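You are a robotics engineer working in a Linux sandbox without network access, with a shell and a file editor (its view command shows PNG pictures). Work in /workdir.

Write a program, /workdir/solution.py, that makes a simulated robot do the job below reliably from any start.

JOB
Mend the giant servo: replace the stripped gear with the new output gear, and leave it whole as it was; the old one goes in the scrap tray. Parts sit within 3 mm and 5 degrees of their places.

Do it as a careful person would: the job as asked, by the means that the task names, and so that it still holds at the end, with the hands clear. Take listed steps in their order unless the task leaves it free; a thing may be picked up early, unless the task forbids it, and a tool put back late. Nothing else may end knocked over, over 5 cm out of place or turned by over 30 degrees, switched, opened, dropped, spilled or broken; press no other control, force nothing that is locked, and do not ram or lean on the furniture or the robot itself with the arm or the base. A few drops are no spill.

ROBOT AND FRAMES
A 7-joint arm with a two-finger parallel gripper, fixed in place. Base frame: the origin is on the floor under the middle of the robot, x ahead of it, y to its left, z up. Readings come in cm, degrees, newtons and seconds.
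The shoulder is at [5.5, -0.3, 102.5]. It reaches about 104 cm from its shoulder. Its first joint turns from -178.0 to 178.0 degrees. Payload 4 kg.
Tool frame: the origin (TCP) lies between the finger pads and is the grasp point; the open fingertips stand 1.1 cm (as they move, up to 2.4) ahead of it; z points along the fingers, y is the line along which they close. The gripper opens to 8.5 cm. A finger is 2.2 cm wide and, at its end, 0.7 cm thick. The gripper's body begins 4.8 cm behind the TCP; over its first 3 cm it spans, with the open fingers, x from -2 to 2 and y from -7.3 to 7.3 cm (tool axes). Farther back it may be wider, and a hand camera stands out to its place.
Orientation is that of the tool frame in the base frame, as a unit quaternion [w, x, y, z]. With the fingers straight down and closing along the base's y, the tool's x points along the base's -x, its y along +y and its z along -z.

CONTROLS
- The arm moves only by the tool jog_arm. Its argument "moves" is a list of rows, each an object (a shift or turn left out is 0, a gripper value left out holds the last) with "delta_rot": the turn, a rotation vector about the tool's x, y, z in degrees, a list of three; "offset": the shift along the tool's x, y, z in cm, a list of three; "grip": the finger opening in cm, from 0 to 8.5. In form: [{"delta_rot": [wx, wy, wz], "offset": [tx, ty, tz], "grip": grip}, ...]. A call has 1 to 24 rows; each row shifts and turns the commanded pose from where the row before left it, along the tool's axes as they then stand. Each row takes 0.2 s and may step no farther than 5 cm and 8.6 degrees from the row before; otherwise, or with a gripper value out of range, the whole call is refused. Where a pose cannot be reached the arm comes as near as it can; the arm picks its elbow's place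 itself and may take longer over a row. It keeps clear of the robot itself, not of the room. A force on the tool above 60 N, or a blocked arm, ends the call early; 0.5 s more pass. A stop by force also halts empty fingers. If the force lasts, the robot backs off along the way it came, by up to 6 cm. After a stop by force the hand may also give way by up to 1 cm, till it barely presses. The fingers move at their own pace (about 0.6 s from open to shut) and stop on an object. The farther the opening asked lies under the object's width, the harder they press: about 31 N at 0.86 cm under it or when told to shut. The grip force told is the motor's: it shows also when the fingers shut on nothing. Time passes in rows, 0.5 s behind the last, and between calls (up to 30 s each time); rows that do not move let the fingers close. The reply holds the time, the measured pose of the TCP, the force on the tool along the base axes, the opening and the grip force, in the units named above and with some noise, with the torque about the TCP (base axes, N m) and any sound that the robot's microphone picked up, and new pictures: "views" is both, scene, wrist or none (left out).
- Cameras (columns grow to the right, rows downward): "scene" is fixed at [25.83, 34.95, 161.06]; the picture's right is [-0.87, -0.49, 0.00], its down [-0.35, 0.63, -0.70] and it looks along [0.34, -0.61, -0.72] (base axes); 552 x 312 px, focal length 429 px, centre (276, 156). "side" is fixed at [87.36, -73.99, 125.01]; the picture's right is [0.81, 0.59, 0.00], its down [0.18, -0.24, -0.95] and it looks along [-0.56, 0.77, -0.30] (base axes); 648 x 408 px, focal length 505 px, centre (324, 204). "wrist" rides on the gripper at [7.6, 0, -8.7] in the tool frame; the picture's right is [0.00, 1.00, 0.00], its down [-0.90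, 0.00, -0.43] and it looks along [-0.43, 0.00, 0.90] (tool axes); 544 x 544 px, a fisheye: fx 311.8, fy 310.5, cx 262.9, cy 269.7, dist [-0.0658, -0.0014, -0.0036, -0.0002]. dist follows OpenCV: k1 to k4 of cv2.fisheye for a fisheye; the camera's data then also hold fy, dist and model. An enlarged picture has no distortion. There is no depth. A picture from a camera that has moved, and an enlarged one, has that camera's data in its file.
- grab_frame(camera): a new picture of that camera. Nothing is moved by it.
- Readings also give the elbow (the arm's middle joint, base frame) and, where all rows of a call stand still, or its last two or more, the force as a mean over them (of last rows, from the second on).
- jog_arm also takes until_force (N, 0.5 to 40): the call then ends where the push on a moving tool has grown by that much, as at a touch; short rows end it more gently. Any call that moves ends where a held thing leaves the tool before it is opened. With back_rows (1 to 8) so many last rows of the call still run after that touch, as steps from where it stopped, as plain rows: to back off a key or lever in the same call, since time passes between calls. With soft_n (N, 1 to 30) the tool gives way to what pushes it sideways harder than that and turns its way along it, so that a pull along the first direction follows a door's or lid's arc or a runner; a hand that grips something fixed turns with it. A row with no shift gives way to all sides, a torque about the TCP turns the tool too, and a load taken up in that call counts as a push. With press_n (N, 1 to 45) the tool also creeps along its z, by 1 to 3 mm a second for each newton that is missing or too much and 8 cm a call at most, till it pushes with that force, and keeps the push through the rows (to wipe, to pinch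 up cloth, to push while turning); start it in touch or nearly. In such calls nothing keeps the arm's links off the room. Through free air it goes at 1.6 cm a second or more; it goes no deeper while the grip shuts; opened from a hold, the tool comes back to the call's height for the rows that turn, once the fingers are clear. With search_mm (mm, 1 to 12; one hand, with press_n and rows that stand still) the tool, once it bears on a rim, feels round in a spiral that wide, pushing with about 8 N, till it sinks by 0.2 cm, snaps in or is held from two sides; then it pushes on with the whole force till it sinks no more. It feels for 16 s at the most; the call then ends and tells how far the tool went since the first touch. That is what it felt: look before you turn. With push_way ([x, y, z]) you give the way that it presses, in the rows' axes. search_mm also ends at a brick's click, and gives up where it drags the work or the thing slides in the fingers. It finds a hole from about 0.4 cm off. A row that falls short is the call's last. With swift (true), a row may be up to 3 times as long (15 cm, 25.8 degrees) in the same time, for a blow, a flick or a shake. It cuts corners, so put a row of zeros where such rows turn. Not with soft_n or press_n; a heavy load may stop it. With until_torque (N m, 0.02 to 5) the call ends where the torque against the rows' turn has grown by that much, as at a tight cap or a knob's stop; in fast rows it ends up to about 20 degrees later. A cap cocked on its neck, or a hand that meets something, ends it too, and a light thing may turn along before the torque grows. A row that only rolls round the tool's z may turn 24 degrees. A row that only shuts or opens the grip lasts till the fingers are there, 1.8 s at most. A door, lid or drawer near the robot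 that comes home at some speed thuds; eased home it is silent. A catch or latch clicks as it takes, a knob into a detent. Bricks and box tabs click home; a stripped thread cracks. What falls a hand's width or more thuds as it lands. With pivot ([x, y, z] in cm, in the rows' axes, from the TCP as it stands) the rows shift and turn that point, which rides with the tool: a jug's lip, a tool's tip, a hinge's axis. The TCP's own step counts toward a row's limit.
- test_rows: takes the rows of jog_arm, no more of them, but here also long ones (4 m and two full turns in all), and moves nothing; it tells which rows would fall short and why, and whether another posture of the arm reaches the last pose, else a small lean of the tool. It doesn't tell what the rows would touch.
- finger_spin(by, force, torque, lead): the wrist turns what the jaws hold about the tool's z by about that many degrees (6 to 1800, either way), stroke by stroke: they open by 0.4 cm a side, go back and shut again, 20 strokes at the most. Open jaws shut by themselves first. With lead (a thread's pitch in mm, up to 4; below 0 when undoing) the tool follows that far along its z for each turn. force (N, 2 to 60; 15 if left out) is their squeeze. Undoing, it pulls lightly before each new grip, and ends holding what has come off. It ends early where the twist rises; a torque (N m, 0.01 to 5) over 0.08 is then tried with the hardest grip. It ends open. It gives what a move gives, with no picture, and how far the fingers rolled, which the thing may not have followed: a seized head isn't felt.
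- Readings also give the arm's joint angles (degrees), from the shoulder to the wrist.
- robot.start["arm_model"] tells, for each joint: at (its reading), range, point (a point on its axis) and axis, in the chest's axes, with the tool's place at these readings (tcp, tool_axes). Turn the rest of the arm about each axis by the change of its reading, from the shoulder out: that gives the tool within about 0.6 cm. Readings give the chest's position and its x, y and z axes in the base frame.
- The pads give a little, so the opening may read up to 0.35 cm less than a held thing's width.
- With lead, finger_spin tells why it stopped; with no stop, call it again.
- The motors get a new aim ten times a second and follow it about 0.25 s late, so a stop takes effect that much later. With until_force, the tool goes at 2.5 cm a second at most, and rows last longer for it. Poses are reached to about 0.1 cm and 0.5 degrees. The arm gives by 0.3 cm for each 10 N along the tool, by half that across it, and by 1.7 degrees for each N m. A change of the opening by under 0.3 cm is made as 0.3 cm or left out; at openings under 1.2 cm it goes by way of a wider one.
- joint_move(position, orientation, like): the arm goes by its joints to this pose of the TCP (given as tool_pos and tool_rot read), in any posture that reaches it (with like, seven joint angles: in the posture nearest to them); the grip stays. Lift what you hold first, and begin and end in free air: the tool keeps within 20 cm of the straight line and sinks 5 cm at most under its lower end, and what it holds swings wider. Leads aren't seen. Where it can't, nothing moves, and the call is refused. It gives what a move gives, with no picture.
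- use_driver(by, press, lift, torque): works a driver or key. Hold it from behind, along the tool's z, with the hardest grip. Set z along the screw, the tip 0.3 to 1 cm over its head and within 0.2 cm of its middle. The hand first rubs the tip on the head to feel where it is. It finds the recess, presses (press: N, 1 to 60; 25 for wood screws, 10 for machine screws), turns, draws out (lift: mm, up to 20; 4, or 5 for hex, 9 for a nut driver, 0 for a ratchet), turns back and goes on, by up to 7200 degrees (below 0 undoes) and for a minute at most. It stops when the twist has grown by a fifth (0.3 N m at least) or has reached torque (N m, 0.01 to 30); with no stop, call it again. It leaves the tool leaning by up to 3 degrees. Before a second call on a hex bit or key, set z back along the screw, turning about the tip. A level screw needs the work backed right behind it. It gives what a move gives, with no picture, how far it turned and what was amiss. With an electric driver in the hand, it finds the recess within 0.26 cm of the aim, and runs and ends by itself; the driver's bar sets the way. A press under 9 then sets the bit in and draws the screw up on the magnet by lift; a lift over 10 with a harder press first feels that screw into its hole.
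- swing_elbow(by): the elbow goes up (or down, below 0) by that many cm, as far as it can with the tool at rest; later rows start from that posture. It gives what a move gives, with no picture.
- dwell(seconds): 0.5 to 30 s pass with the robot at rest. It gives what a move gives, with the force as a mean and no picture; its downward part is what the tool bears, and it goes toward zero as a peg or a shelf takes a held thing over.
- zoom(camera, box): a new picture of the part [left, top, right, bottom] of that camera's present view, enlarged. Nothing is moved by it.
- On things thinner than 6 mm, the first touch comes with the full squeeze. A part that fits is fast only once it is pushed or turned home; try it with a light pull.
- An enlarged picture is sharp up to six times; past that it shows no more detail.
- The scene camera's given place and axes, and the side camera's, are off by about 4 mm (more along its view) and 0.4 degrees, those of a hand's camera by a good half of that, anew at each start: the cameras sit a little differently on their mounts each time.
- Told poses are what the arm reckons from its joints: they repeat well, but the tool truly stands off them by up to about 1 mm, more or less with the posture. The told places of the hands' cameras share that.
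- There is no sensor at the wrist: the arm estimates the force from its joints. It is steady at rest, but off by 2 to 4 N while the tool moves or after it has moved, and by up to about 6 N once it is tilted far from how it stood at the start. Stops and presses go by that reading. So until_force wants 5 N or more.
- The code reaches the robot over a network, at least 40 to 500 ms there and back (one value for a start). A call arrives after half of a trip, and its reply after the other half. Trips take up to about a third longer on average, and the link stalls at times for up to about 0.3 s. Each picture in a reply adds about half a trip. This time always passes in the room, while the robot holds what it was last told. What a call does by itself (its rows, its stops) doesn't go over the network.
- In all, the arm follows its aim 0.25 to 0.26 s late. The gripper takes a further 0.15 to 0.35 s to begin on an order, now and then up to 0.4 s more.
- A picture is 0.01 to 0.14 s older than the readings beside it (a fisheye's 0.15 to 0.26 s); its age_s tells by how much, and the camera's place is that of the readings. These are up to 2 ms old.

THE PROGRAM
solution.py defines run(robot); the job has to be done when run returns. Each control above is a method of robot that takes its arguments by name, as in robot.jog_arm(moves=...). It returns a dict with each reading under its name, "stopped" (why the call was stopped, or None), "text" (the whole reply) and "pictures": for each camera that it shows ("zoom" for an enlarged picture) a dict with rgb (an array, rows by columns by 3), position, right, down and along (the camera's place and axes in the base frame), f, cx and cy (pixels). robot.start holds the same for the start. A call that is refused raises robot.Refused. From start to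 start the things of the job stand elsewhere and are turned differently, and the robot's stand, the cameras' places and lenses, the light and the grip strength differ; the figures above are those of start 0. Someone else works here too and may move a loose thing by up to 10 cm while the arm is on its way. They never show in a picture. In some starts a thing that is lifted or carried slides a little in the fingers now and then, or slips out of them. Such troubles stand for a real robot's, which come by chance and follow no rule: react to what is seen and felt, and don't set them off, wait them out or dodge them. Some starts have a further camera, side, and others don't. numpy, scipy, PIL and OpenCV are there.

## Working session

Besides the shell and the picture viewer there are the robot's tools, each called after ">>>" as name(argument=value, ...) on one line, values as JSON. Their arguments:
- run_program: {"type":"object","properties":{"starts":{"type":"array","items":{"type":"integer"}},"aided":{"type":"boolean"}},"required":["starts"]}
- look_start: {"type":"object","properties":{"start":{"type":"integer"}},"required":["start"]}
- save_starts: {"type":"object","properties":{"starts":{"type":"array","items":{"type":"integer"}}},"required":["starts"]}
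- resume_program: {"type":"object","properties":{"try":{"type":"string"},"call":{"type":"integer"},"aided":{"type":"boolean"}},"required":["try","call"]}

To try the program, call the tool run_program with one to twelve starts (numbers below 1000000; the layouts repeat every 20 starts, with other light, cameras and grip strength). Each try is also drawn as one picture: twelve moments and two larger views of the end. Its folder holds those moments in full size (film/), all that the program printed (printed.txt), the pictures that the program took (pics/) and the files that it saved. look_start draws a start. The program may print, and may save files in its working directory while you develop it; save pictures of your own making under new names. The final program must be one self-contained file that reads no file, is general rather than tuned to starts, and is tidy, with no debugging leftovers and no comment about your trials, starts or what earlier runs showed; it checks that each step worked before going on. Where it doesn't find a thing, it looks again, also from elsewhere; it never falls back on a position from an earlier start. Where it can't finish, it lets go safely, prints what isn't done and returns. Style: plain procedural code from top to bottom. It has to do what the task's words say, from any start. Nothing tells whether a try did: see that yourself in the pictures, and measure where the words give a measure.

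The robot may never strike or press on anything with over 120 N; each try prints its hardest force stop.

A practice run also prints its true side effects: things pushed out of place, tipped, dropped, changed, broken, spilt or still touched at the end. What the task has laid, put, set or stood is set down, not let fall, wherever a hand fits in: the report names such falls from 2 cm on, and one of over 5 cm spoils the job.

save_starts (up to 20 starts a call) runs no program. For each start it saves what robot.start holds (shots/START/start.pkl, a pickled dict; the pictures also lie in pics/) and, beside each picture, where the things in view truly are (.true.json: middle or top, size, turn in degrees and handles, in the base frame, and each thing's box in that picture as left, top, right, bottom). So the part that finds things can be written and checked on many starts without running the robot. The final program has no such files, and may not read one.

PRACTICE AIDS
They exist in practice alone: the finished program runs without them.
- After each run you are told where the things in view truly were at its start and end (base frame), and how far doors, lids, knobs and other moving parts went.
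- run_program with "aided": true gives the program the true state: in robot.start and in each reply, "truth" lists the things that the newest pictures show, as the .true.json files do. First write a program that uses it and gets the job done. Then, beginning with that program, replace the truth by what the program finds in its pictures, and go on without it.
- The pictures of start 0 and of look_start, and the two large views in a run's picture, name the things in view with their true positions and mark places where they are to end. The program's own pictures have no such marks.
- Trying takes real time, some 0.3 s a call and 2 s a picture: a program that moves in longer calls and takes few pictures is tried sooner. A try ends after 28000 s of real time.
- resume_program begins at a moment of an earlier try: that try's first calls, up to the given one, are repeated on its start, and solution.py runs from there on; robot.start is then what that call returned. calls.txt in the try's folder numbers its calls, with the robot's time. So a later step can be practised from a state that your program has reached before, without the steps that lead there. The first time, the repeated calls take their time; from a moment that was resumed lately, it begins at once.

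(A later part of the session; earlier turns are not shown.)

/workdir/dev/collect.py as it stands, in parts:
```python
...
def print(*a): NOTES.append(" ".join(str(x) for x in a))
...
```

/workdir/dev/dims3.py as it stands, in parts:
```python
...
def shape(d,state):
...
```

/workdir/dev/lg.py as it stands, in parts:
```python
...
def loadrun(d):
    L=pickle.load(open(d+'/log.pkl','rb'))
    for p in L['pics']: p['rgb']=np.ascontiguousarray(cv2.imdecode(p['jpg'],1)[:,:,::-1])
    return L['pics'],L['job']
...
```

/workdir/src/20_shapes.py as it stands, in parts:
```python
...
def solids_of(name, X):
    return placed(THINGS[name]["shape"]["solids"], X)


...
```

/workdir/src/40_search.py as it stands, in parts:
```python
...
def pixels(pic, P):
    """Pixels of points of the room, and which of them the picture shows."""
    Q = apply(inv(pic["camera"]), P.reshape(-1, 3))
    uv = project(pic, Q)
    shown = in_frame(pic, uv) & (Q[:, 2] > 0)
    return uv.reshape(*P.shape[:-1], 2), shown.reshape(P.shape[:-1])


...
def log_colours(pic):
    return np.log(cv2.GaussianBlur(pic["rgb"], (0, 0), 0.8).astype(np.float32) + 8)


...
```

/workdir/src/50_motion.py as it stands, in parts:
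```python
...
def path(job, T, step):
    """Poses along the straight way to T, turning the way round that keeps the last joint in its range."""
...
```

>>> run_program(starts=[1,3,5,8,9,13,7,19], aided=true)

```text
start 1: the program ran to its end; ended at 11 s after 2 calls; force stops 0; side effects: none; picture: runs/013_start1/film.png
truly, at the start (base frame, cm): output gear middle [61.1, 1.5, 86.7], turned 24.0 degrees; gear cover middle [54.0, -2.5, 92.5], turned -90.0 degrees; output arm middle [54.0, -4.1, 94.7], turned -90.0 degrees; scrap tray top [56.5, -16.0, 86.4], turned -90.0 degrees; spare part peg middle [56.5, 10.0, 87.2], turned -90.0 degrees; scrap tray middle [56.5, -16.0, 87.0], turned -90.0 degrees; vice jaw middle [40.0, -33.0, 93.0], slid to 0.0 (shut 0.0, open 8.0); vice screw bar middle [32.5, -33.0, 90.6], turned to 0.0 degrees (shut 0.0, open -200.0); bench scale tare button middle [68.9, -7.0, 87.9], slid to -0.0 (shut 0.0, open 0.2)
truly, at the end (base frame, cm): output gear middle [61.1, 1.5, 86.7], turned 24.0 degrees; gear cover middle [54.0, -2.5, 92.5], turned -90.0 degrees; output arm middle [54.0, -4.1, 94.7], turned -90.0 degrees; scrap tray top [56.5, -16.0, 86.4], turned -90.0 degrees; bench scale tare button middle [68.9, -7.0, 87.9], slid to -0.0 (shut 0.0, open 0.2); spare part peg middle [56.5, 10.0, 87.2], turned -90.0 degrees; scrap tray middle [56.5, -16.0, 87.0], turned -90.0 degrees; flux brush middle [68.8, -16.5, 86.4], turned 90.0 degrees; bench scale middle [77.5, -1.5, 86.9], turned -90.0 degrees; test servo lead middle [71.4, 11.8, 86.1]; servo horn middle [71.9, 18.8, 90.1], turned to 20.0 degrees (shut -62.0, open 62.0); green splitter board middle [75.0, -16.0, 86.7], turned -90.0 degrees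; black test servo middle [71.5, 20.0, 87.9], turned -90.0 degrees; soldering iron middle [77.7, -26.0, 90.3], turned -90.0 degrees; vice jaw middle [40.0, -33.0, 93.0], slid to 0.0 (shut 0.0, open 8.0); test servo plug middle [78.3, 12.5, 86.1], turned -37.0 degrees
truly, parts that move: vice jaw slides from 0 (shut) to 80 (open) mm: 0 at the start, 0 to 0 on the way, 0 at the end; vice screw bar turns from 0 (shut) to -200 (open) degrees: 0 at the start, 0 to 0 on the way, 0 at the end; bench scale tare button slides from 0 (shut) to 2 (open) mm: -0 at the start, -0 to -0 on the way, -0 at the end; servo horn turns from -62 (shut) to 62 (open) degrees: 20 at the start, 20 to 20 on the way, 20 at the end
start [-114.2, -25.3, -73.2, 84.9, -24.7, 101.6, -142.7] [ 66.   0. 101.   0.] -3
9.2 [-3.8, 24.5, -0.5, 54.2, -0.1, 101.3, 0.2] [54.18, -2.65, 116.01] [ 54.2  -2.6 116. ] None 
10.5 [-3.8, 24.5, -0.5, 54.2, -0.1, 101.3, 0.2] None chest axes: [[1.0, 0.0, 0.0], [0.0, 1.0, 0.0], [0.0, 0.0, 1.0]]

start 3: the program ran to its end; ended at 10 s after 2 calls; force stops 0; side effects: none; picture: runs/013_start3/film.png
truly, at the start (base frame, cm): output gear middle [49.6, -1.2, 86.7], turned -110.0 degrees; gear cover middle [54.0, -12.5, 92.5], turned -90.0 degrees; output arm middle [54.0, -14.1, 94.7], turned -90.0 degrees; scrap tray top [56.5, -26.0, 86.4], turned -90.0 degrees; spare part peg middle [56.5, 0.0, 87.2], turned -90.0 degrees
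truly, at the end (base frame, cm): output gear middle [49.6, -1.2, 86.7], turned -110.0 degrees; gear cover middle [54.0, -12.5, 92.5], turned -90.0 degrees; output arm middle [54.0, -14.1, 94.7], turned -90.0 degrees; scrap tray top [56.5, -26.0, 86.4], turned -90.0 degrees; bench scale tare button middle [68.9, -17.0, 87.9], slid to -0.0 (shut 0.0, open 0.2); scrap tray middle [56.5, -26.0, 87.0], turned -90.0 degrees; spare part peg middle [56.5, 0.0, 87.2], turned -90.0 degrees; flux brush middle [68.8, -26.5, 86.4], turned 90.0 degrees; bench scale middle [77.5, -11.5, 86.9], turned -90.0 degrees; test servo lead middle [71.4, 1.8, 86.1]; servo horn middle [71.9, 8.8, 90.1], turned to 20.0 degrees (shut -62.0, open 62.0); green splitter board middle [75.0, -26.0, 86.7], turned -90.0 degrees; black test servo middle [71.5, 10.0, 87.9], turned -90.0 degrees; soldering iron middle [77.7, -36.0, 90.3], turned -90.0 degrees; vice jaw middle [39.9, -43.0, 93.0], slid to 0.0 (shut 0.0, open 8.0); test servo plug middle [78.3, 2.5, 86.1], turned -37.0 degrees
truly, parts that move: bench scale tare button slides from 0 (shut) to 2 (open) mm: -0 at the start, -0 to -0 on the way, -0 at the end; vice jaw slides from 0 (shut) to 80 (open) mm: 0 at the start, 0 to 0 on the way, 0 at the end; servo horn turns from -62 (shut) to 62 (open) degrees: 20 at the start, 20 to 20 on the way, 20 at the end
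start [112.8, -23.7, 72.2, 84.3, 23.1, 102.3, 143.0] [ 67.   0. 103.   0.] -15
9.1 [-13.9, 27.4, 2.4, 49.4, -0.9, 103.3, 0.9] [54.21, -12.96, 116.03] [ 54.2 -13.  116. ] None 
10.1 [-13.9, 27.4, 2.4, 49.5, -0.9, 103.3, 0.9] None chest axes: [[1.0, 0.0, 0.0], [0.0, 1.0, 0.0], [0.0, 0.0, 1.0]]

start 5: the program ran to its end; ended at 11 s after 2 calls; force stops 0; side effects: none; picture: runs/013_start5/film.png
truly, at the start (base frame, cm): output gear middle [56.8, 23.0, 86.7], turned -145.0 degrees; gear cover middle [49.0, 2.5, 92.5], turned -90.0 degrees; output arm middle [49.0, 0.9, 94.7], turned -90.0 degrees; scrap tray top [51.5, -11.0, 86.4], turned -90.0 degrees; scrap tray middle [51.5, -11.0, 87.0], turned -90.0 degrees; spare part peg middle [51.5, 15.0, 87.2], turned -90.0 degrees; vice jaw middle [35.0, -28.0, 93.0], slid to 0.0 (shut 0.0, open 8.0); bench scale tare button middle [63.9, -2.0, 87.9], slid to -0.0 (shut 0.0, open 0.2); vice screw bar middle [27.5, -28.0, 90.6], turned to 0.0 degrees (shut 0.0, open -200.0); flux brush middle [63.8, -11.5, 86.4], turned 90.0 degrees; test servo lead middle [66.4, 16.8, 86.1]; green splitter board middle [70.0, -11.0, 86.7], turned -90.0 degrees; bench scale middle [72.5, 3.5, 86.9], turned -90.0 degrees; servo horn middle [66.9, 23.8, 90.1], turned to 20.0 degrees (shut -62.0, open 62.0)
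truly, at the end (base frame, cm): output gear middle [56.8, 23.0, 86.7], turned -145.0 degrees; gear cover middle [49.0, 2.5, 92.5], turned -90.0 degrees; output arm middle [49.0, 0.9, 94.7], turned -90.0 degrees; scrap tray top [51.5, -11.0, 86.4], turned -90.0 degrees; spare part peg middle [51.5, 15.0, 87.2], turned -90.0 degrees; bench scale tare button middle [63.9, -2.0, 87.9], slid to -0.0 (shut 0.0, open 0.2); scrap tray middle [51.5, -11.0, 87.0], turned -90.0 degrees; flux brush middle [63.8, -11.5, 86.4], turned 90.0 degrees; test servo lead middle [66.4, 16.8, 86.1]; bench scale middle [72.5, 3.5, 86.9], turned -90.0 degrees; servo horn middle [66.9, 23.8, 90.1], turned to 20.0 degrees (shut -62.0, open 62.0); green splitter board middle [70.0, -11.0, 86.7], turned -90.0 degrees; black test servo middle [66.5, 25.0, 87.9], turned -90.0 degrees; vice jaw middle [35.0, -28.0, 93.0], slid to 0.0 (shut 0.0, open 8.0); soldering iron middle [72.7, -21.0, 90.3], turned -90.0 degrees; test servo plug middle [73.3, 17.5, 86.1], turned -37.0 degrees
truly, parts that move: vice jaw slides from 0 (shut) to 80 (open) mm: 0 at the start, 0 to 0 on the way, 0 at the end; bench scale tare button slides from 0 (shut) to 2 (open) mm: -0 at the start, -0 to -0 on the way, -0 at the end; vice screw bar turns from 0 (shut) to -200 (open) degrees: 0 at the start, 0 to 0 on the way, 0 at the end; servo horn turns from -62 (shut) to 62 (open) degrees: 20 at the start, 20 to 20 on the way, 20 at the end
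start [112.5, -32.3, 66.8, 89.2, 30.3, 102.9, 138.0] [62.  0. 97. -0.] 4
9.2 [-4.3, 16.4, -12.5, 66.6, 3.8, 97.3, -3.1] [48.57, 3.0, 116.0] [ 48.6   3.  116. ] None 
10.4 [-4.3, 16.4, -12.5, 66.6, 3.8, 97.3, -3.1] None chest axes: [[1.0, 0.0, 0.0], [0.0, 1.0, 0.0], [0.0, 0.0, 1.0]]

start 8: the program ran to its end; ended at 10 s after 2 calls; force stops 0; side effects: none; picture: runs/013_start8/film.png
truly, at the start (base frame, cm): output gear middle [69.4, 11.0, 86.7], turned 48.0 degrees; gear cover middle [59.0, -2.5, 92.5], turned -90.0 degrees; output arm middle [59.0, -4.1, 94.7], turned -90.0 degrees; scrap tray top [61.5, -16.0, 86.4], turned -90.0 degrees; spare part peg middle [61.5, 10.0, 87.2], turned -90.0 degrees; scrap tray middle [61.5, -16.0, 87.0], turned -90.0 degrees; bench scale tare button middle [73.9, -7.0, 87.9], slid to -0.0 (shut 0.0, open 0.2); servo horn middle [76.9, 18.9, 90.1], turned to 20.0 degrees (shut -62.0, open 62.0)
truly, at the end (base frame, cm): output gear middle [69.4, 11.0, 86.7], turned 48.0 degrees; gear cover middle [59.0, -2.5, 92.5], turned -90.0 degrees; output arm middle [59.0, -4.1, 94.7], turned -90.0 degrees; scrap tray top [61.5, -16.0, 86.4], turned -90.0 degrees; bench scale tare button middle [73.9, -7.0, 87.9], slid to -0.0 (shut 0.0, open 0.2); spare part peg middle [61.5, 10.0, 87.2], turned -90.0 degrees; scrap tray middle [61.5, -16.0, 87.0], turned -90.0 degrees; flux brush middle [73.8, -16.5, 86.4], turned 90.0 degrees; bench scale middle [82.5, -1.5, 86.9], turned -90.0 degrees; test servo lead middle [76.4, 11.9, 86.1]; servo horn middle [76.9, 18.9, 90.1], turned to 20.0 degrees (shut -62.0, open 62.0); green splitter board middle [80.0, -16.0, 86.7], turned -90.0 degrees; black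 test servo middle [76.5, 20.0, 87.9], turned -90.0 degrees; soldering iron middle [82.7, -26.0, 90.3], turned -90.0 degrees; vice jaw middle [45.0, -33.0, 93.0], slid to 0.0 (shut 0.0, open 8.0); test servo plug middle [83.3, 12.5, 86.1], turned -37.0 degrees
truly, parts that move: bench scale tare button slides from 0 (shut) to 2 (open) mm: -0 at the start, -0 to -0 on the way, -0 at the end; servo horn turns from -62 (shut) to 62 (open) degrees: 20 at the start, 20 to 20 on the way, 20 at the end; vice jaw slides from 0 (shut) to 80 (open) mm: 0 at the start, 0 to 0 on the way, 0 at the end
start [130.9, -23.3, 91.0, 78.4, 23.8, 100.2, 144.6] [ 69.   0. 107.  -0.] -3
9.0 [-0.5, 33.2, 6.5, 39.6, -3.6, 107.4, 1.9] [59.02, -2.64, 116.0] [ 59.   -2.6 116. ] None 
10.0 [-0.5, 33.2, 6.4, 39.7, -3.6, 107.4, 1.9] None chest axes: [[1.0, 0.0, 0.0], [0.0, 1.0, 0.0], [0.0, 0.0, 1.0]]

start 9: the program ran to its end; ended at 10 s after 2 calls; force stops 0; side effects: none; picture: runs/013_start9/film.png
truly, at the start (base frame, cm): output gear middle [56.7, -11.2, 87.3], turned 4.0 degrees; gear cover middle [64.0, -12.5, 92.5], turned -90.0 degrees; output arm middle [64.0, -14.1, 94.7], turned -90.0 degrees; scrap tray top [66.5, -26.0, 86.4], turned -90.0 degrees
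truly, at the end (base frame, cm): output gear middle [56.7, -11.2, 87.3], turned 4.0 degrees; gear cover middle [64.0, -12.5, 92.5], turned -90.0 degrees; output arm middle [64.0, -14.1, 94.7], turned -90.0 degrees; scrap tray top [66.5, -26.0, 86.4], turned -90.0 degrees; spare part peg middle [66.5, 0.0, 87.2], turned -90.0 degrees; scrap tray middle [66.5, -26.0, 87.0], turned -90.0 degrees; bench scale tare button middle [78.9, -17.0, 87.9], slid to -0.0 (shut 0.0, open 0.2); flux brush middle [78.8, -26.5, 86.4], turned 90.0 degrees; test servo lead middle [81.4, 1.8, 86.1]; bench scale middle [87.5, -11.5, 86.9], turned -90.0 degrees; servo horn middle [81.9, 8.8, 90.1], turned to 20.0 degrees (shut -62.0, open 62.0); green splitter board middle [85.0, -26.0, 86.7], turned -90.0 degrees; vice jaw middle [49.9, -43.0, 93.0], slid to 0.0 (shut 0.0, open 8.0); black test servo middle [81.5, 10.0, 87.9], turned -90.0 degrees; soldering iron middle [87.7, -36.0, 90.3], turned -90.0 degrees; test servo plug middle [88.3, 2.5, 86.1], turned -37.0 degrees
truly, parts that move: bench scale tare button slides from 0 (shut) to 2 (open) mm: -0 at the start, -0 to -0 on the way, -0 at the end; servo horn turns from -62 (shut) to 62 (open) degrees: 20 at the start, 20 to 20 on the way, 20 at the end; vice jaw slides from 0 (shut) to 80 (open) mm: 0 at the start, 0 to 0 on the way, 0 at the end
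start [118.6, -22.6, 73.5, 78.2, 22.6, 107.2, 140.6] [ 72.   0. 109.   0.] -12
8.8 [-10.6, 40.3, 7.5, 26.9, -5.2, 109.0, 1.6] [63.04, -12.58, 115.9] [ 63.  -12.5 115.9] None 
9.8 [-10.5, 40.2, 7.5, 26.9, -5.2, 109.0, 1.6] None chest axes: [[1.0, 0.0, 0.0], [0.0, 1.0, 0.0], [0.0, 0.0, 1.0]]

start 13: the program ran to its end; ended at 10 s after 2 calls; force stops 0; side effects: none; picture: runs/013_start13/film.png
truly, at the start (base frame, cm): output gear middle [58.4, -16.0, 87.3], turned 40.0 degrees; gear cover middle [64.0, -17.5, 92.5], turned -90.0 degrees; output arm middle [64.0, -19.1, 94.7], turned -90.0 degrees; scrap tray top [66.5, -31.0, 86.4], turned -90.0 degrees; spare part peg middle [66.5, -5.0, 87.2], turned -90.0 degrees
truly, at the end (base frame, cm): output gear middle [58.4, -16.0, 87.3], turned 40.0 degrees; gear cover middle [64.0, -17.5, 92.5], turned -90.0 degrees; output arm middle [64.0, -19.1, 94.7], turned -90.0 degrees; scrap tray top [66.5, -31.0, 86.4], turned -90.0 degrees; spare part peg middle [66.5, -5.0, 87.2], turned -90.0 degrees; scrap tray middle [66.5, -31.0, 87.0], turned -90.0 degrees; bench scale tare button middle [78.9, -22.0, 87.9], slid to -0.0 (shut 0.0, open 0.2); flux brush middle [78.8, -31.5, 86.4], turned 90.0 degrees; test servo lead middle [81.4, -3.2, 86.1]; bench scale middle [87.5, -16.5, 86.9], turned -90.0 degrees; servo horn middle [81.9, 3.8, 90.1], turned to 20.0 degrees (shut -62.0, open 62.0); green splitter board middle [85.0, -31.0, 86.7], turned -90.0 degrees; vice jaw middle [49.9, -48.0, 93.0], slid to 0.0 (shut 0.0, open 8.0); black test servo middle [81.5, 5.0, 87.9], turned -90.0 degrees; soldering iron middle [87.7, -41.0, 90.3], turned -90.0 degrees; test servo plug middle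 [88.3, -2.5, 86.1], turned -37.0 degrees
truly, parts that move: bench scale tare button slides from 0 (shut) to 2 (open) mm: -0 at the start, -0 to -0 on the way, -0 at the end; vice jaw slides from 0 (shut) to 80 (open) mm: 0 at the start, 0 to 0 on the way, 0 at the end; vice screw bar turns from 0 (shut) to -200 (open) degrees: 0 at the start, 0 to 0 on the way, 0 at the end; servo horn turns from -62 (shut) to 62 (open) degrees: 20 at the start, 20 to 20 on the way, 20 at the end
start [116.6, -22.1, 73.5, 83.4, 21.7, 102.2, 140.5] [ 72.   0. 110.   0.] -17
9.0 [-16.1, 41.5, 4.3, 24.5, -3.2, 110.2, 1.4] [62.16, -17.13, 115.9] [ 62.2 -17.2 115.9] None 
10.1 [-16.0, 41.4, 4.5, 24.5, -3.2, 110.2, 0.9] None chest axes: [[1.0, 0.0, 0.0], [0.0, 1.0, 0.0], [0.0, 0.0, 1.0]]

start 7: the program ran to its end; ended at 8 s after 2 calls; force stops 0; side effects: none; picture: runs/013_start7/film.png
truly, at the start (base frame, cm): output gear middle [47.9, -48.4, 86.9], turned 147.0 degrees; gear cover middle [52.0, -43.5, 92.5], turned 135.0 degrees; output arm middle [50.8, -42.4, 94.7], turned 135.0 degrees; scrap tray top [40.7, -35.7, 86.4], turned 135.0 degrees; soldering iron middle [18.6, -43.6, 90.3], turned 135.0 degrees; solder reel middle [14.6, -35.1, 87.2], turned 155.0 degrees; fume fan switch middle [0.2, -55.3, 99.9], turned to -12.0 degrees (shut -12.0, open 12.0); brass wool middle [8.7, -41.9, 87.8], slid to -0.0 (shut 0.0, open 1.2); soldering iron cord middle [8.5, -38.5, 86.7]; iron stand middle [18.7, -43.5, 88.6], turned 135.0 degrees; brass wool tin middle [8.7, -41.9, 87.2], turned 135.0 degrees; green splitter board middle [27.6, -48.8, 86.7], turned 135.0 degrees; fan rotor middle [3.1, -58.0, 93.4], turned to 0.0 degrees (shut 0.0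, open 360.0); flux brush middle [31.6, -44.1, 86.4], turned -45.0 degrees; flux jar lid middle [21.4, -56.1, 88.4], turned 135.0 degrees; fume fan middle [3.0, -58.1, 92.8], turned 135.0 degrees
truly, at the end (base frame, cm): output gear middle [47.9, -48.4, 86.9], turned 147.0 degrees; gear cover middle [52.0, -43.5, 92.5], turned 135.0 degrees; output arm middle [50.8, -42.4, 94.7], turned 135.0 degrees; scrap tray top [40.7, -35.7, 86.4], turned 135.0 degrees; scrap tray middle [40.7, -35.7, 87.0], turned 135.0 degrees; bench scale tare button middle [38.3, -50.8, 87.9], slid to -0.0 (shut 0.0, open 0.2); spare part peg middle [59.0, -54.1, 87.2], turned 135.0 degrees; flux brush middle [31.6, -44.1, 86.4], turned -45.0 degrees; vice jaw middle [40.3, -12.0, 93.0], slid to 0.0 (shut 0.0, open 8.0); green splitter board middle [27.6, -48.8, 86.7], turned 135.0 degrees; bench scale middle [36.1, -60.8, 86.9], turned 135.0 degrees; test servo lead middle [49.8, -65.9, 86.1]; soldering iron middle [18.6, -43.6, 90.3], turned 135.0 degrees; servo horn middle [54.4, -71.2, 90.1], turned to 20.0 degrees (shut -62.0, open 62.0); black test servo middle [55.5, -71.8, 87.9], turned 135.0 degrees; vice screw bar middle [45.6, -6.7, 90.6], turned to 0.0 degrees (shut 0.0, open -200.0)
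truly, parts that move: fume fan switch turns from -12 (shut) to 12 (open) degrees: -12 at the start, -12 to -12 on the way, -12 at the end; brass wool slides from 0 (shut) to 12 (open) mm: -0 at the start, -0 to -0 on the way, -0 at the end; fan rotor turns from 0 (shut) to 360 (open) degrees: 0 at the start, 0 to 0 on the way, 0 at the end; bench scale tare button slides from 0 (shut) to 2 (open) mm: -0 at the start, -0 to -0 on the way, -0 at the end; vice jaw slides from 0 (shut) to 80 (open) mm: 0 at the start, 0 to 0 on the way, 0 at the end; servo horn turns from -62 (shut) to 62 (open) degrees: 20 at the start, 20 to 20 on the way, 20 at the end; vice screw bar turns from 0 (shut) to -200 (open) degrees: 0 at the start, 0 to 0 on the way, 0 at the end
start [-54.6, 6.0, 22.2, 73.8, -2.3, 100.6, -103.8] [ 72.   0. 108.  -0.] -42
7.0 [-41.0, 41.5, 6.2, 24.8, -4.4, 108.0, 1.5] [50.2, -40.42, 115.8] [ 50.2 -40.5 115.8] None 
8.0 [-41.1, 41.5, 6.2, 24.8, -4.5, 107.9, 1.5] None chest axes: [[1.0, 0.0, 0.0], [0.0, 1.0, 0.0], [0.0, 0.0, 1.0]]

start 19: the program ran to its end; ended at 10 s after 2 calls; force stops 0; side effects: none; picture: runs/013_start19/film.png
truly, at the start (base frame, cm): output gear middle [57.0, 14.1, 87.2], turned 134.0 degrees; gear cover middle [54.0, -2.5, 92.5], turned -90.0 degrees; output arm middle [54.0, -4.1, 94.7], turned -90.0 degrees; scrap tray top [56.5, -16.0, 86.4], turned -90.0 degrees; spare part peg middle [52.8, 13.7, 87.2], turned -56.0 degrees
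truly, at the end (base frame, cm): output gear middle [57.0, 14.1, 87.2], turned 134.0 degrees; gear cover middle [54.0, -2.5, 92.5], turned -90.0 degrees; output arm middle [54.0, -4.1, 94.7], turned -90.0 degrees; scrap tray top [56.5, -16.0, 86.4], turned -90.0 degrees; bench scale tare button middle [68.9, -7.0, 87.9], slid to -0.0 (shut 0.0, open 0.2); scrap tray middle [56.5, -16.0, 87.0], turned -90.0 degrees; spare part peg middle [52.8, 13.7, 87.2], turned -56.0 degrees; flux brush middle [68.8, -16.5, 86.4], turned 90.0 degrees; bench scale middle [77.5, -1.5, 86.9], turned -90.0 degrees; test servo lead middle [71.4, 11.9, 86.1]; servo horn middle [71.9, 18.9, 90.1], turned to 20.0 degrees (shut -62.0, open 62.0); green splitter board middle [75.0, -16.0, 86.7], turned -90.0 degrees; black test servo middle [71.5, 20.0, 87.9], turned -90.0 degrees; soldering iron middle [77.7, -26.0, 90.3], turned -90.0 degrees; test servo plug middle [78.3, 12.5, 86.1], turned -37.0 degrees; vice jaw middle [40.0, -33.0, 93.0], slid to 0.0 (shut 0.0, open 8.0)
truly, parts that move: bench scale tare button slides from 0 (shut) to 2 (open) mm: -0 at the start, -0 to -0 on the way, -0 at the end; vice jaw slides from 0 (shut) to 80 (open) mm: 0 at the start, 0 to 0 on the way, 0 at the end; servo horn turns from -62 (shut) to 62 (open) degrees: 20 at the start, 20 to 20 on the way, 20 at the end
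start [42.3, 3.4, -0.6, 72.9, 0.0, 103.7, 137.2] [ 66.   0. 102.  -0.] -3
8.6 [-1.6, 25.1, 2.2, 53.2, -0.9, 101.7, 0.8] [54.61, -2.24, 115.93] [ 54.6  -2.2 116. ] None 
9.5 [-1.6, 25.1, 2.2, 53.3, -0.9, 101.7, 0.8] None chest axes: [[1.0, 0.0, 0.0], [0.0, 1.0, 0.0], [0.0, 0.0, 1.0]]
```

```bash
cd /workdir && cat > /tmp/c.py <<'P'
import sys; sys.path.insert(0,'/workdir/dev')
from lg import *
def stat(lbl,p,mask):
    L=log_colours(p)[mask]-p['wood']; r,g,b=L.T; w,go=r-g,g-b
    q=lambda v:np.round(np.percentile(v,[10,50,90]),2).tolist()
    print(f'{lbl:26s} green {q(g)} warm {q(w)} gold {q(go)} olive {q(.75*go-w)}')
def mk(p,name,X):
    m=np.zeros(p['rgb'].shape[:2],np.uint8)
    for f,c in solids_of(name,X): cv2.fillConvexPoly(m,cv2.convexHull(pixels(p,c)[0].astype(np.int32)),1)
    return cv2.erode(m,np.ones((5,5)))>0
def rect(p,x0,y0,x1,y1):
    m=np.zeros(p['rgb'].shape[:2],bool); s=m.shape[0]/420; m[int(y0*s):int(y1*s),int(x0*s):int(x1*s)]=1; return m
P,job=loadrun('runs/012_start24')
stat('24 side in tray',P[16],rect(P[16],100,40,160,80)); stat('tray floor',P[16],rect(P[16],170,60,280,140)); stat('tray shade',P[16],rect(P[16],300,30,330,160)); stat('tray wall',P[16],rect(P[16],75,60,90,110))
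stat('tray near gear',P[16],rect(P[16],110,118,160,135))
stat('wood',P[16],rect(P[16],0,120,60,250)); stat('vice',P[18],rect(P[18],300,200,400,400)); stat('board',P[59],rect(P[59],170,280,185,320))
for r in ('012_start28','012_start21','012_start22','012_start25','012_start26','012_start29','012_start30','012_start31'):
    P,job=loadrun('runs/'+r)
    for k,p in enumerate(P):
        if p['at']=='old gear' and p['fits'] and p['fits'][-1][1]>0.5 and (r[-2:]=='28' or k<20):
            X=p['fits'][-1][0]; stat(f'{r[-2:]} p{k} z{X[2,3]-86:.1f}',p,mk(p,'old gear',X))
P
python3 /tmp/c.py
```

```text
24 side in tray            green [-0.72, -0.46, -0.21] warm [-0.12, -0.08, 0.02] gold [-0.0, 0.09, 0.53] olive [0.11, 0.14, 0.38]
tray floor                 green [0.31, 0.41, 0.45] warm [-0.07, -0.07, -0.06] gold [0.5, 0.64, 0.69] olive [0.45, 0.54, 0.57]
tray shade                 green [0.13, 0.21, 0.37] warm [-0.07, -0.05, -0.04] gold [0.42, 0.47, 0.56] olive [0.36, 0.41, 0.48]
tray wall                  green [-0.71, -0.18, 0.39] warm [-0.06, -0.03, 0.01] gold [0.79, 1.15, 1.31] olive [0.66, 0.88, 1.0]
tray near gear             green [0.07, 0.12, 0.29] warm [-0.07, -0.05, -0.02] gold [0.34, 0.39, 0.56] olive [0.3, 0.34, 0.44]
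wood                       green [-0.15, -0.09, -0.06] warm [-0.01, -0.01, 0.01] gold [-0.01, 0.0, 0.03] olive [-0.0, 0.01, 0.02]
vice                       green [-0.56, -0.43, -0.39] warm [-0.76, -0.73, -0.67] gold [0.05, 0.08, 0.12] olive [0.73, 0.79, 0.83]
board                      green [-0.02, 0.1, 0.3] warm [-1.08, -1.02, -0.61] gold [-0.08, 0.13, 0.16] olive [0.56, 1.12, 1.2]
28 p20 z6.3                green [-0.78, -0.33, -0.22] warm [-0.13, -0.11, -0.07] gold [-0.05, 0.01, 0.07] olive [0.06, 0.11, 0.15]
28 p24 z0.0                green [-0.98, -0.45, -0.32] warm [-0.11, -0.09, -0.01] gold [-0.01, 0.02, 0.14] olive [0.08, 0.1, 0.15]
28 p29 z-0.2               green [-1.04, -0.3, -0.16] warm [-0.12, -0.1, -0.04] gold [-0.04, 0.02, 0.13] olive [0.05, 0.11, 0.15]
28 p30 z-0.0               green [-1.15, -0.38, -0.25] warm [-0.11, -0.1, -0.02] gold [-0.01, 0.03, 0.12] olive [0.08, 0.11, 0.15]
28 p34 z0.0                green [-0.74, -0.34, -0.24] warm [-0.12, -0.1, -0.07] gold [-0.02, 0.02, 0.07] olive [0.08, 0.11, 0.14]
28 p39 z-0.1               green [-1.12, -0.37, -0.24] warm [-0.15, -0.1, -0.04] gold [-0.14, 0.02, 0.12] olive [0.03, 0.11, 0.15]
28 p40 z-0.0               green [-1.12, -0.37, -0.23] warm [-0.12, -0.1, -0.02] gold [-0.01, 0.03, 0.12] olive [0.08, 0.11, 0.15]
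28 p42 z3.4                green [-1.21, -0.89, -0.17] warm [-0.21, -0.1, 0.02] gold [-0.24, 0.03, 0.48] olive [0.02, 0.12, 0.33]
28 p44 z0.3                green [-0.85, -0.43, -0.29] warm [-0.11, -0.09, -0.02] gold [0.0, 0.04, 0.35] olive [0.1, 0.13, 0.26]
28 p83 z0.3                green [-0.72, -0.3, -0.21] warm [-0.11, -0.09, -0.01] gold [0.0, 0.03, 0.4] olive [0.1, 0.12, 0.31]
21 p14 z6.3                green [-0.88, -0.28, -0.12] warm [-0.13, -0.11, -0.06] gold [-0.05, 0.01, 0.1] olive [0.07, 0.12, 0.15]
21 p16 z3.6                green [-1.45, -0.84, -0.31] warm [-0.17, -0.11, 0.06] gold [-0.15, 0.03, 0.77] olive [0.05, 0.13, 0.51]
21 p18 z0.4                green [-0.9, -0.36, -0.21] warm [-0.12, -0.09, 0.03] gold [-0.01, 0.03, 0.52] olive [0.09, 0.13, 0.37]
22 p14 z6.3                green [-0.73, -0.36, -0.26] warm [-0.11, -0.09, -0.05] gold [-0.07, -0.02, 0.05] olive [0.03, 0.07, 0.11]
22 p16 z3.4                green [-1.1, -0.84, -0.01] warm [-0.2, -0.09, 0.01] gold [-0.29, -0.01, 0.28] olive [-0.02, 0.08, 0.21]
22 p18 z0.3                green [-0.76, -0.41, -0.3] warm [-0.09, -0.07, -0.0] gold [-0.02, 0.02, 0.28] olive [0.07, 0.09, 0.21]
25 p14 z6.3                green [-0.74, -0.3, -0.2] warm [-0.13, -0.1, -0.07] gold [-0.05, -0.01, 0.05] olive [0.05, 0.1, 0.14]
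25 p16 z3.6                green [-1.23, -0.95, -0.13] warm [-0.21, -0.12, 0.0] gold [-0.27, 0.02, 0.31] olive [0.02, 0.12, 0.23]
25 p18 z0.4                green [-0.83, -0.45, -0.29] warm [-0.12, -0.09, -0.02] gold [-0.01, 0.03, 0.26] olive [0.09, 0.13, 0.22]
26 p14 z6.2                green [-1.11, -0.5, -0.36] warm [-0.11, -0.09, -0.04] gold [-0.04, 0.01, 0.11] olive [0.05, 0.1, 0.13]
26 p16 z3.4                green [-1.61, -1.04, -0.42] warm [-0.16, -0.09, 0.08] gold [-0.17, 0.03, 0.77] olive [0.04, 0.12, 0.49]
26 p18 z0.3                green [-0.9, -0.36, -0.22] warm [-0.11, -0.08, 0.04] gold [-0.01, 0.03, 0.55] olive [0.08, 0.11, 0.38]
29 p14 z6.3                green [-1.09, -0.47, -0.22] warm [-0.13, -0.11, -0.04] gold [-0.05, -0.0, 0.11] olive [0.05, 0.11, 0.15]
29 p16 z3.5                green [-1.52, -0.9, -0.33] warm [-0.16, -0.1, 0.07] gold [-0.15, 0.03, 0.69] olive [0.03, 0.12, 0.45]
29 p18 z0.3                green [-0.87, -0.33, -0.18] warm [-0.12, -0.1, 0.03] gold [-0.02, 0.02, 0.5] olive [0.08, 0.12, 0.34]
30 p14 z6.3                green [-1.14, -0.5, -0.35] warm [-0.13, -0.11, -0.04] gold [-0.04, 0.0, 0.12] olive [0.06, 0.11, 0.15]
30 p16 z3.5                green [-1.53, -0.95, -0.44] warm [-0.17, -0.11, 0.07] gold [-0.16, 0.02, 0.72] olive [0.04, 0.12, 0.48]
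30 p18 z0.3                green [-0.99, -0.44, -0.3] warm [-0.12, -0.09, 0.02] gold [-0.02, 0.03, 0.51] olive [0.08, 0.12, 0.36]
```

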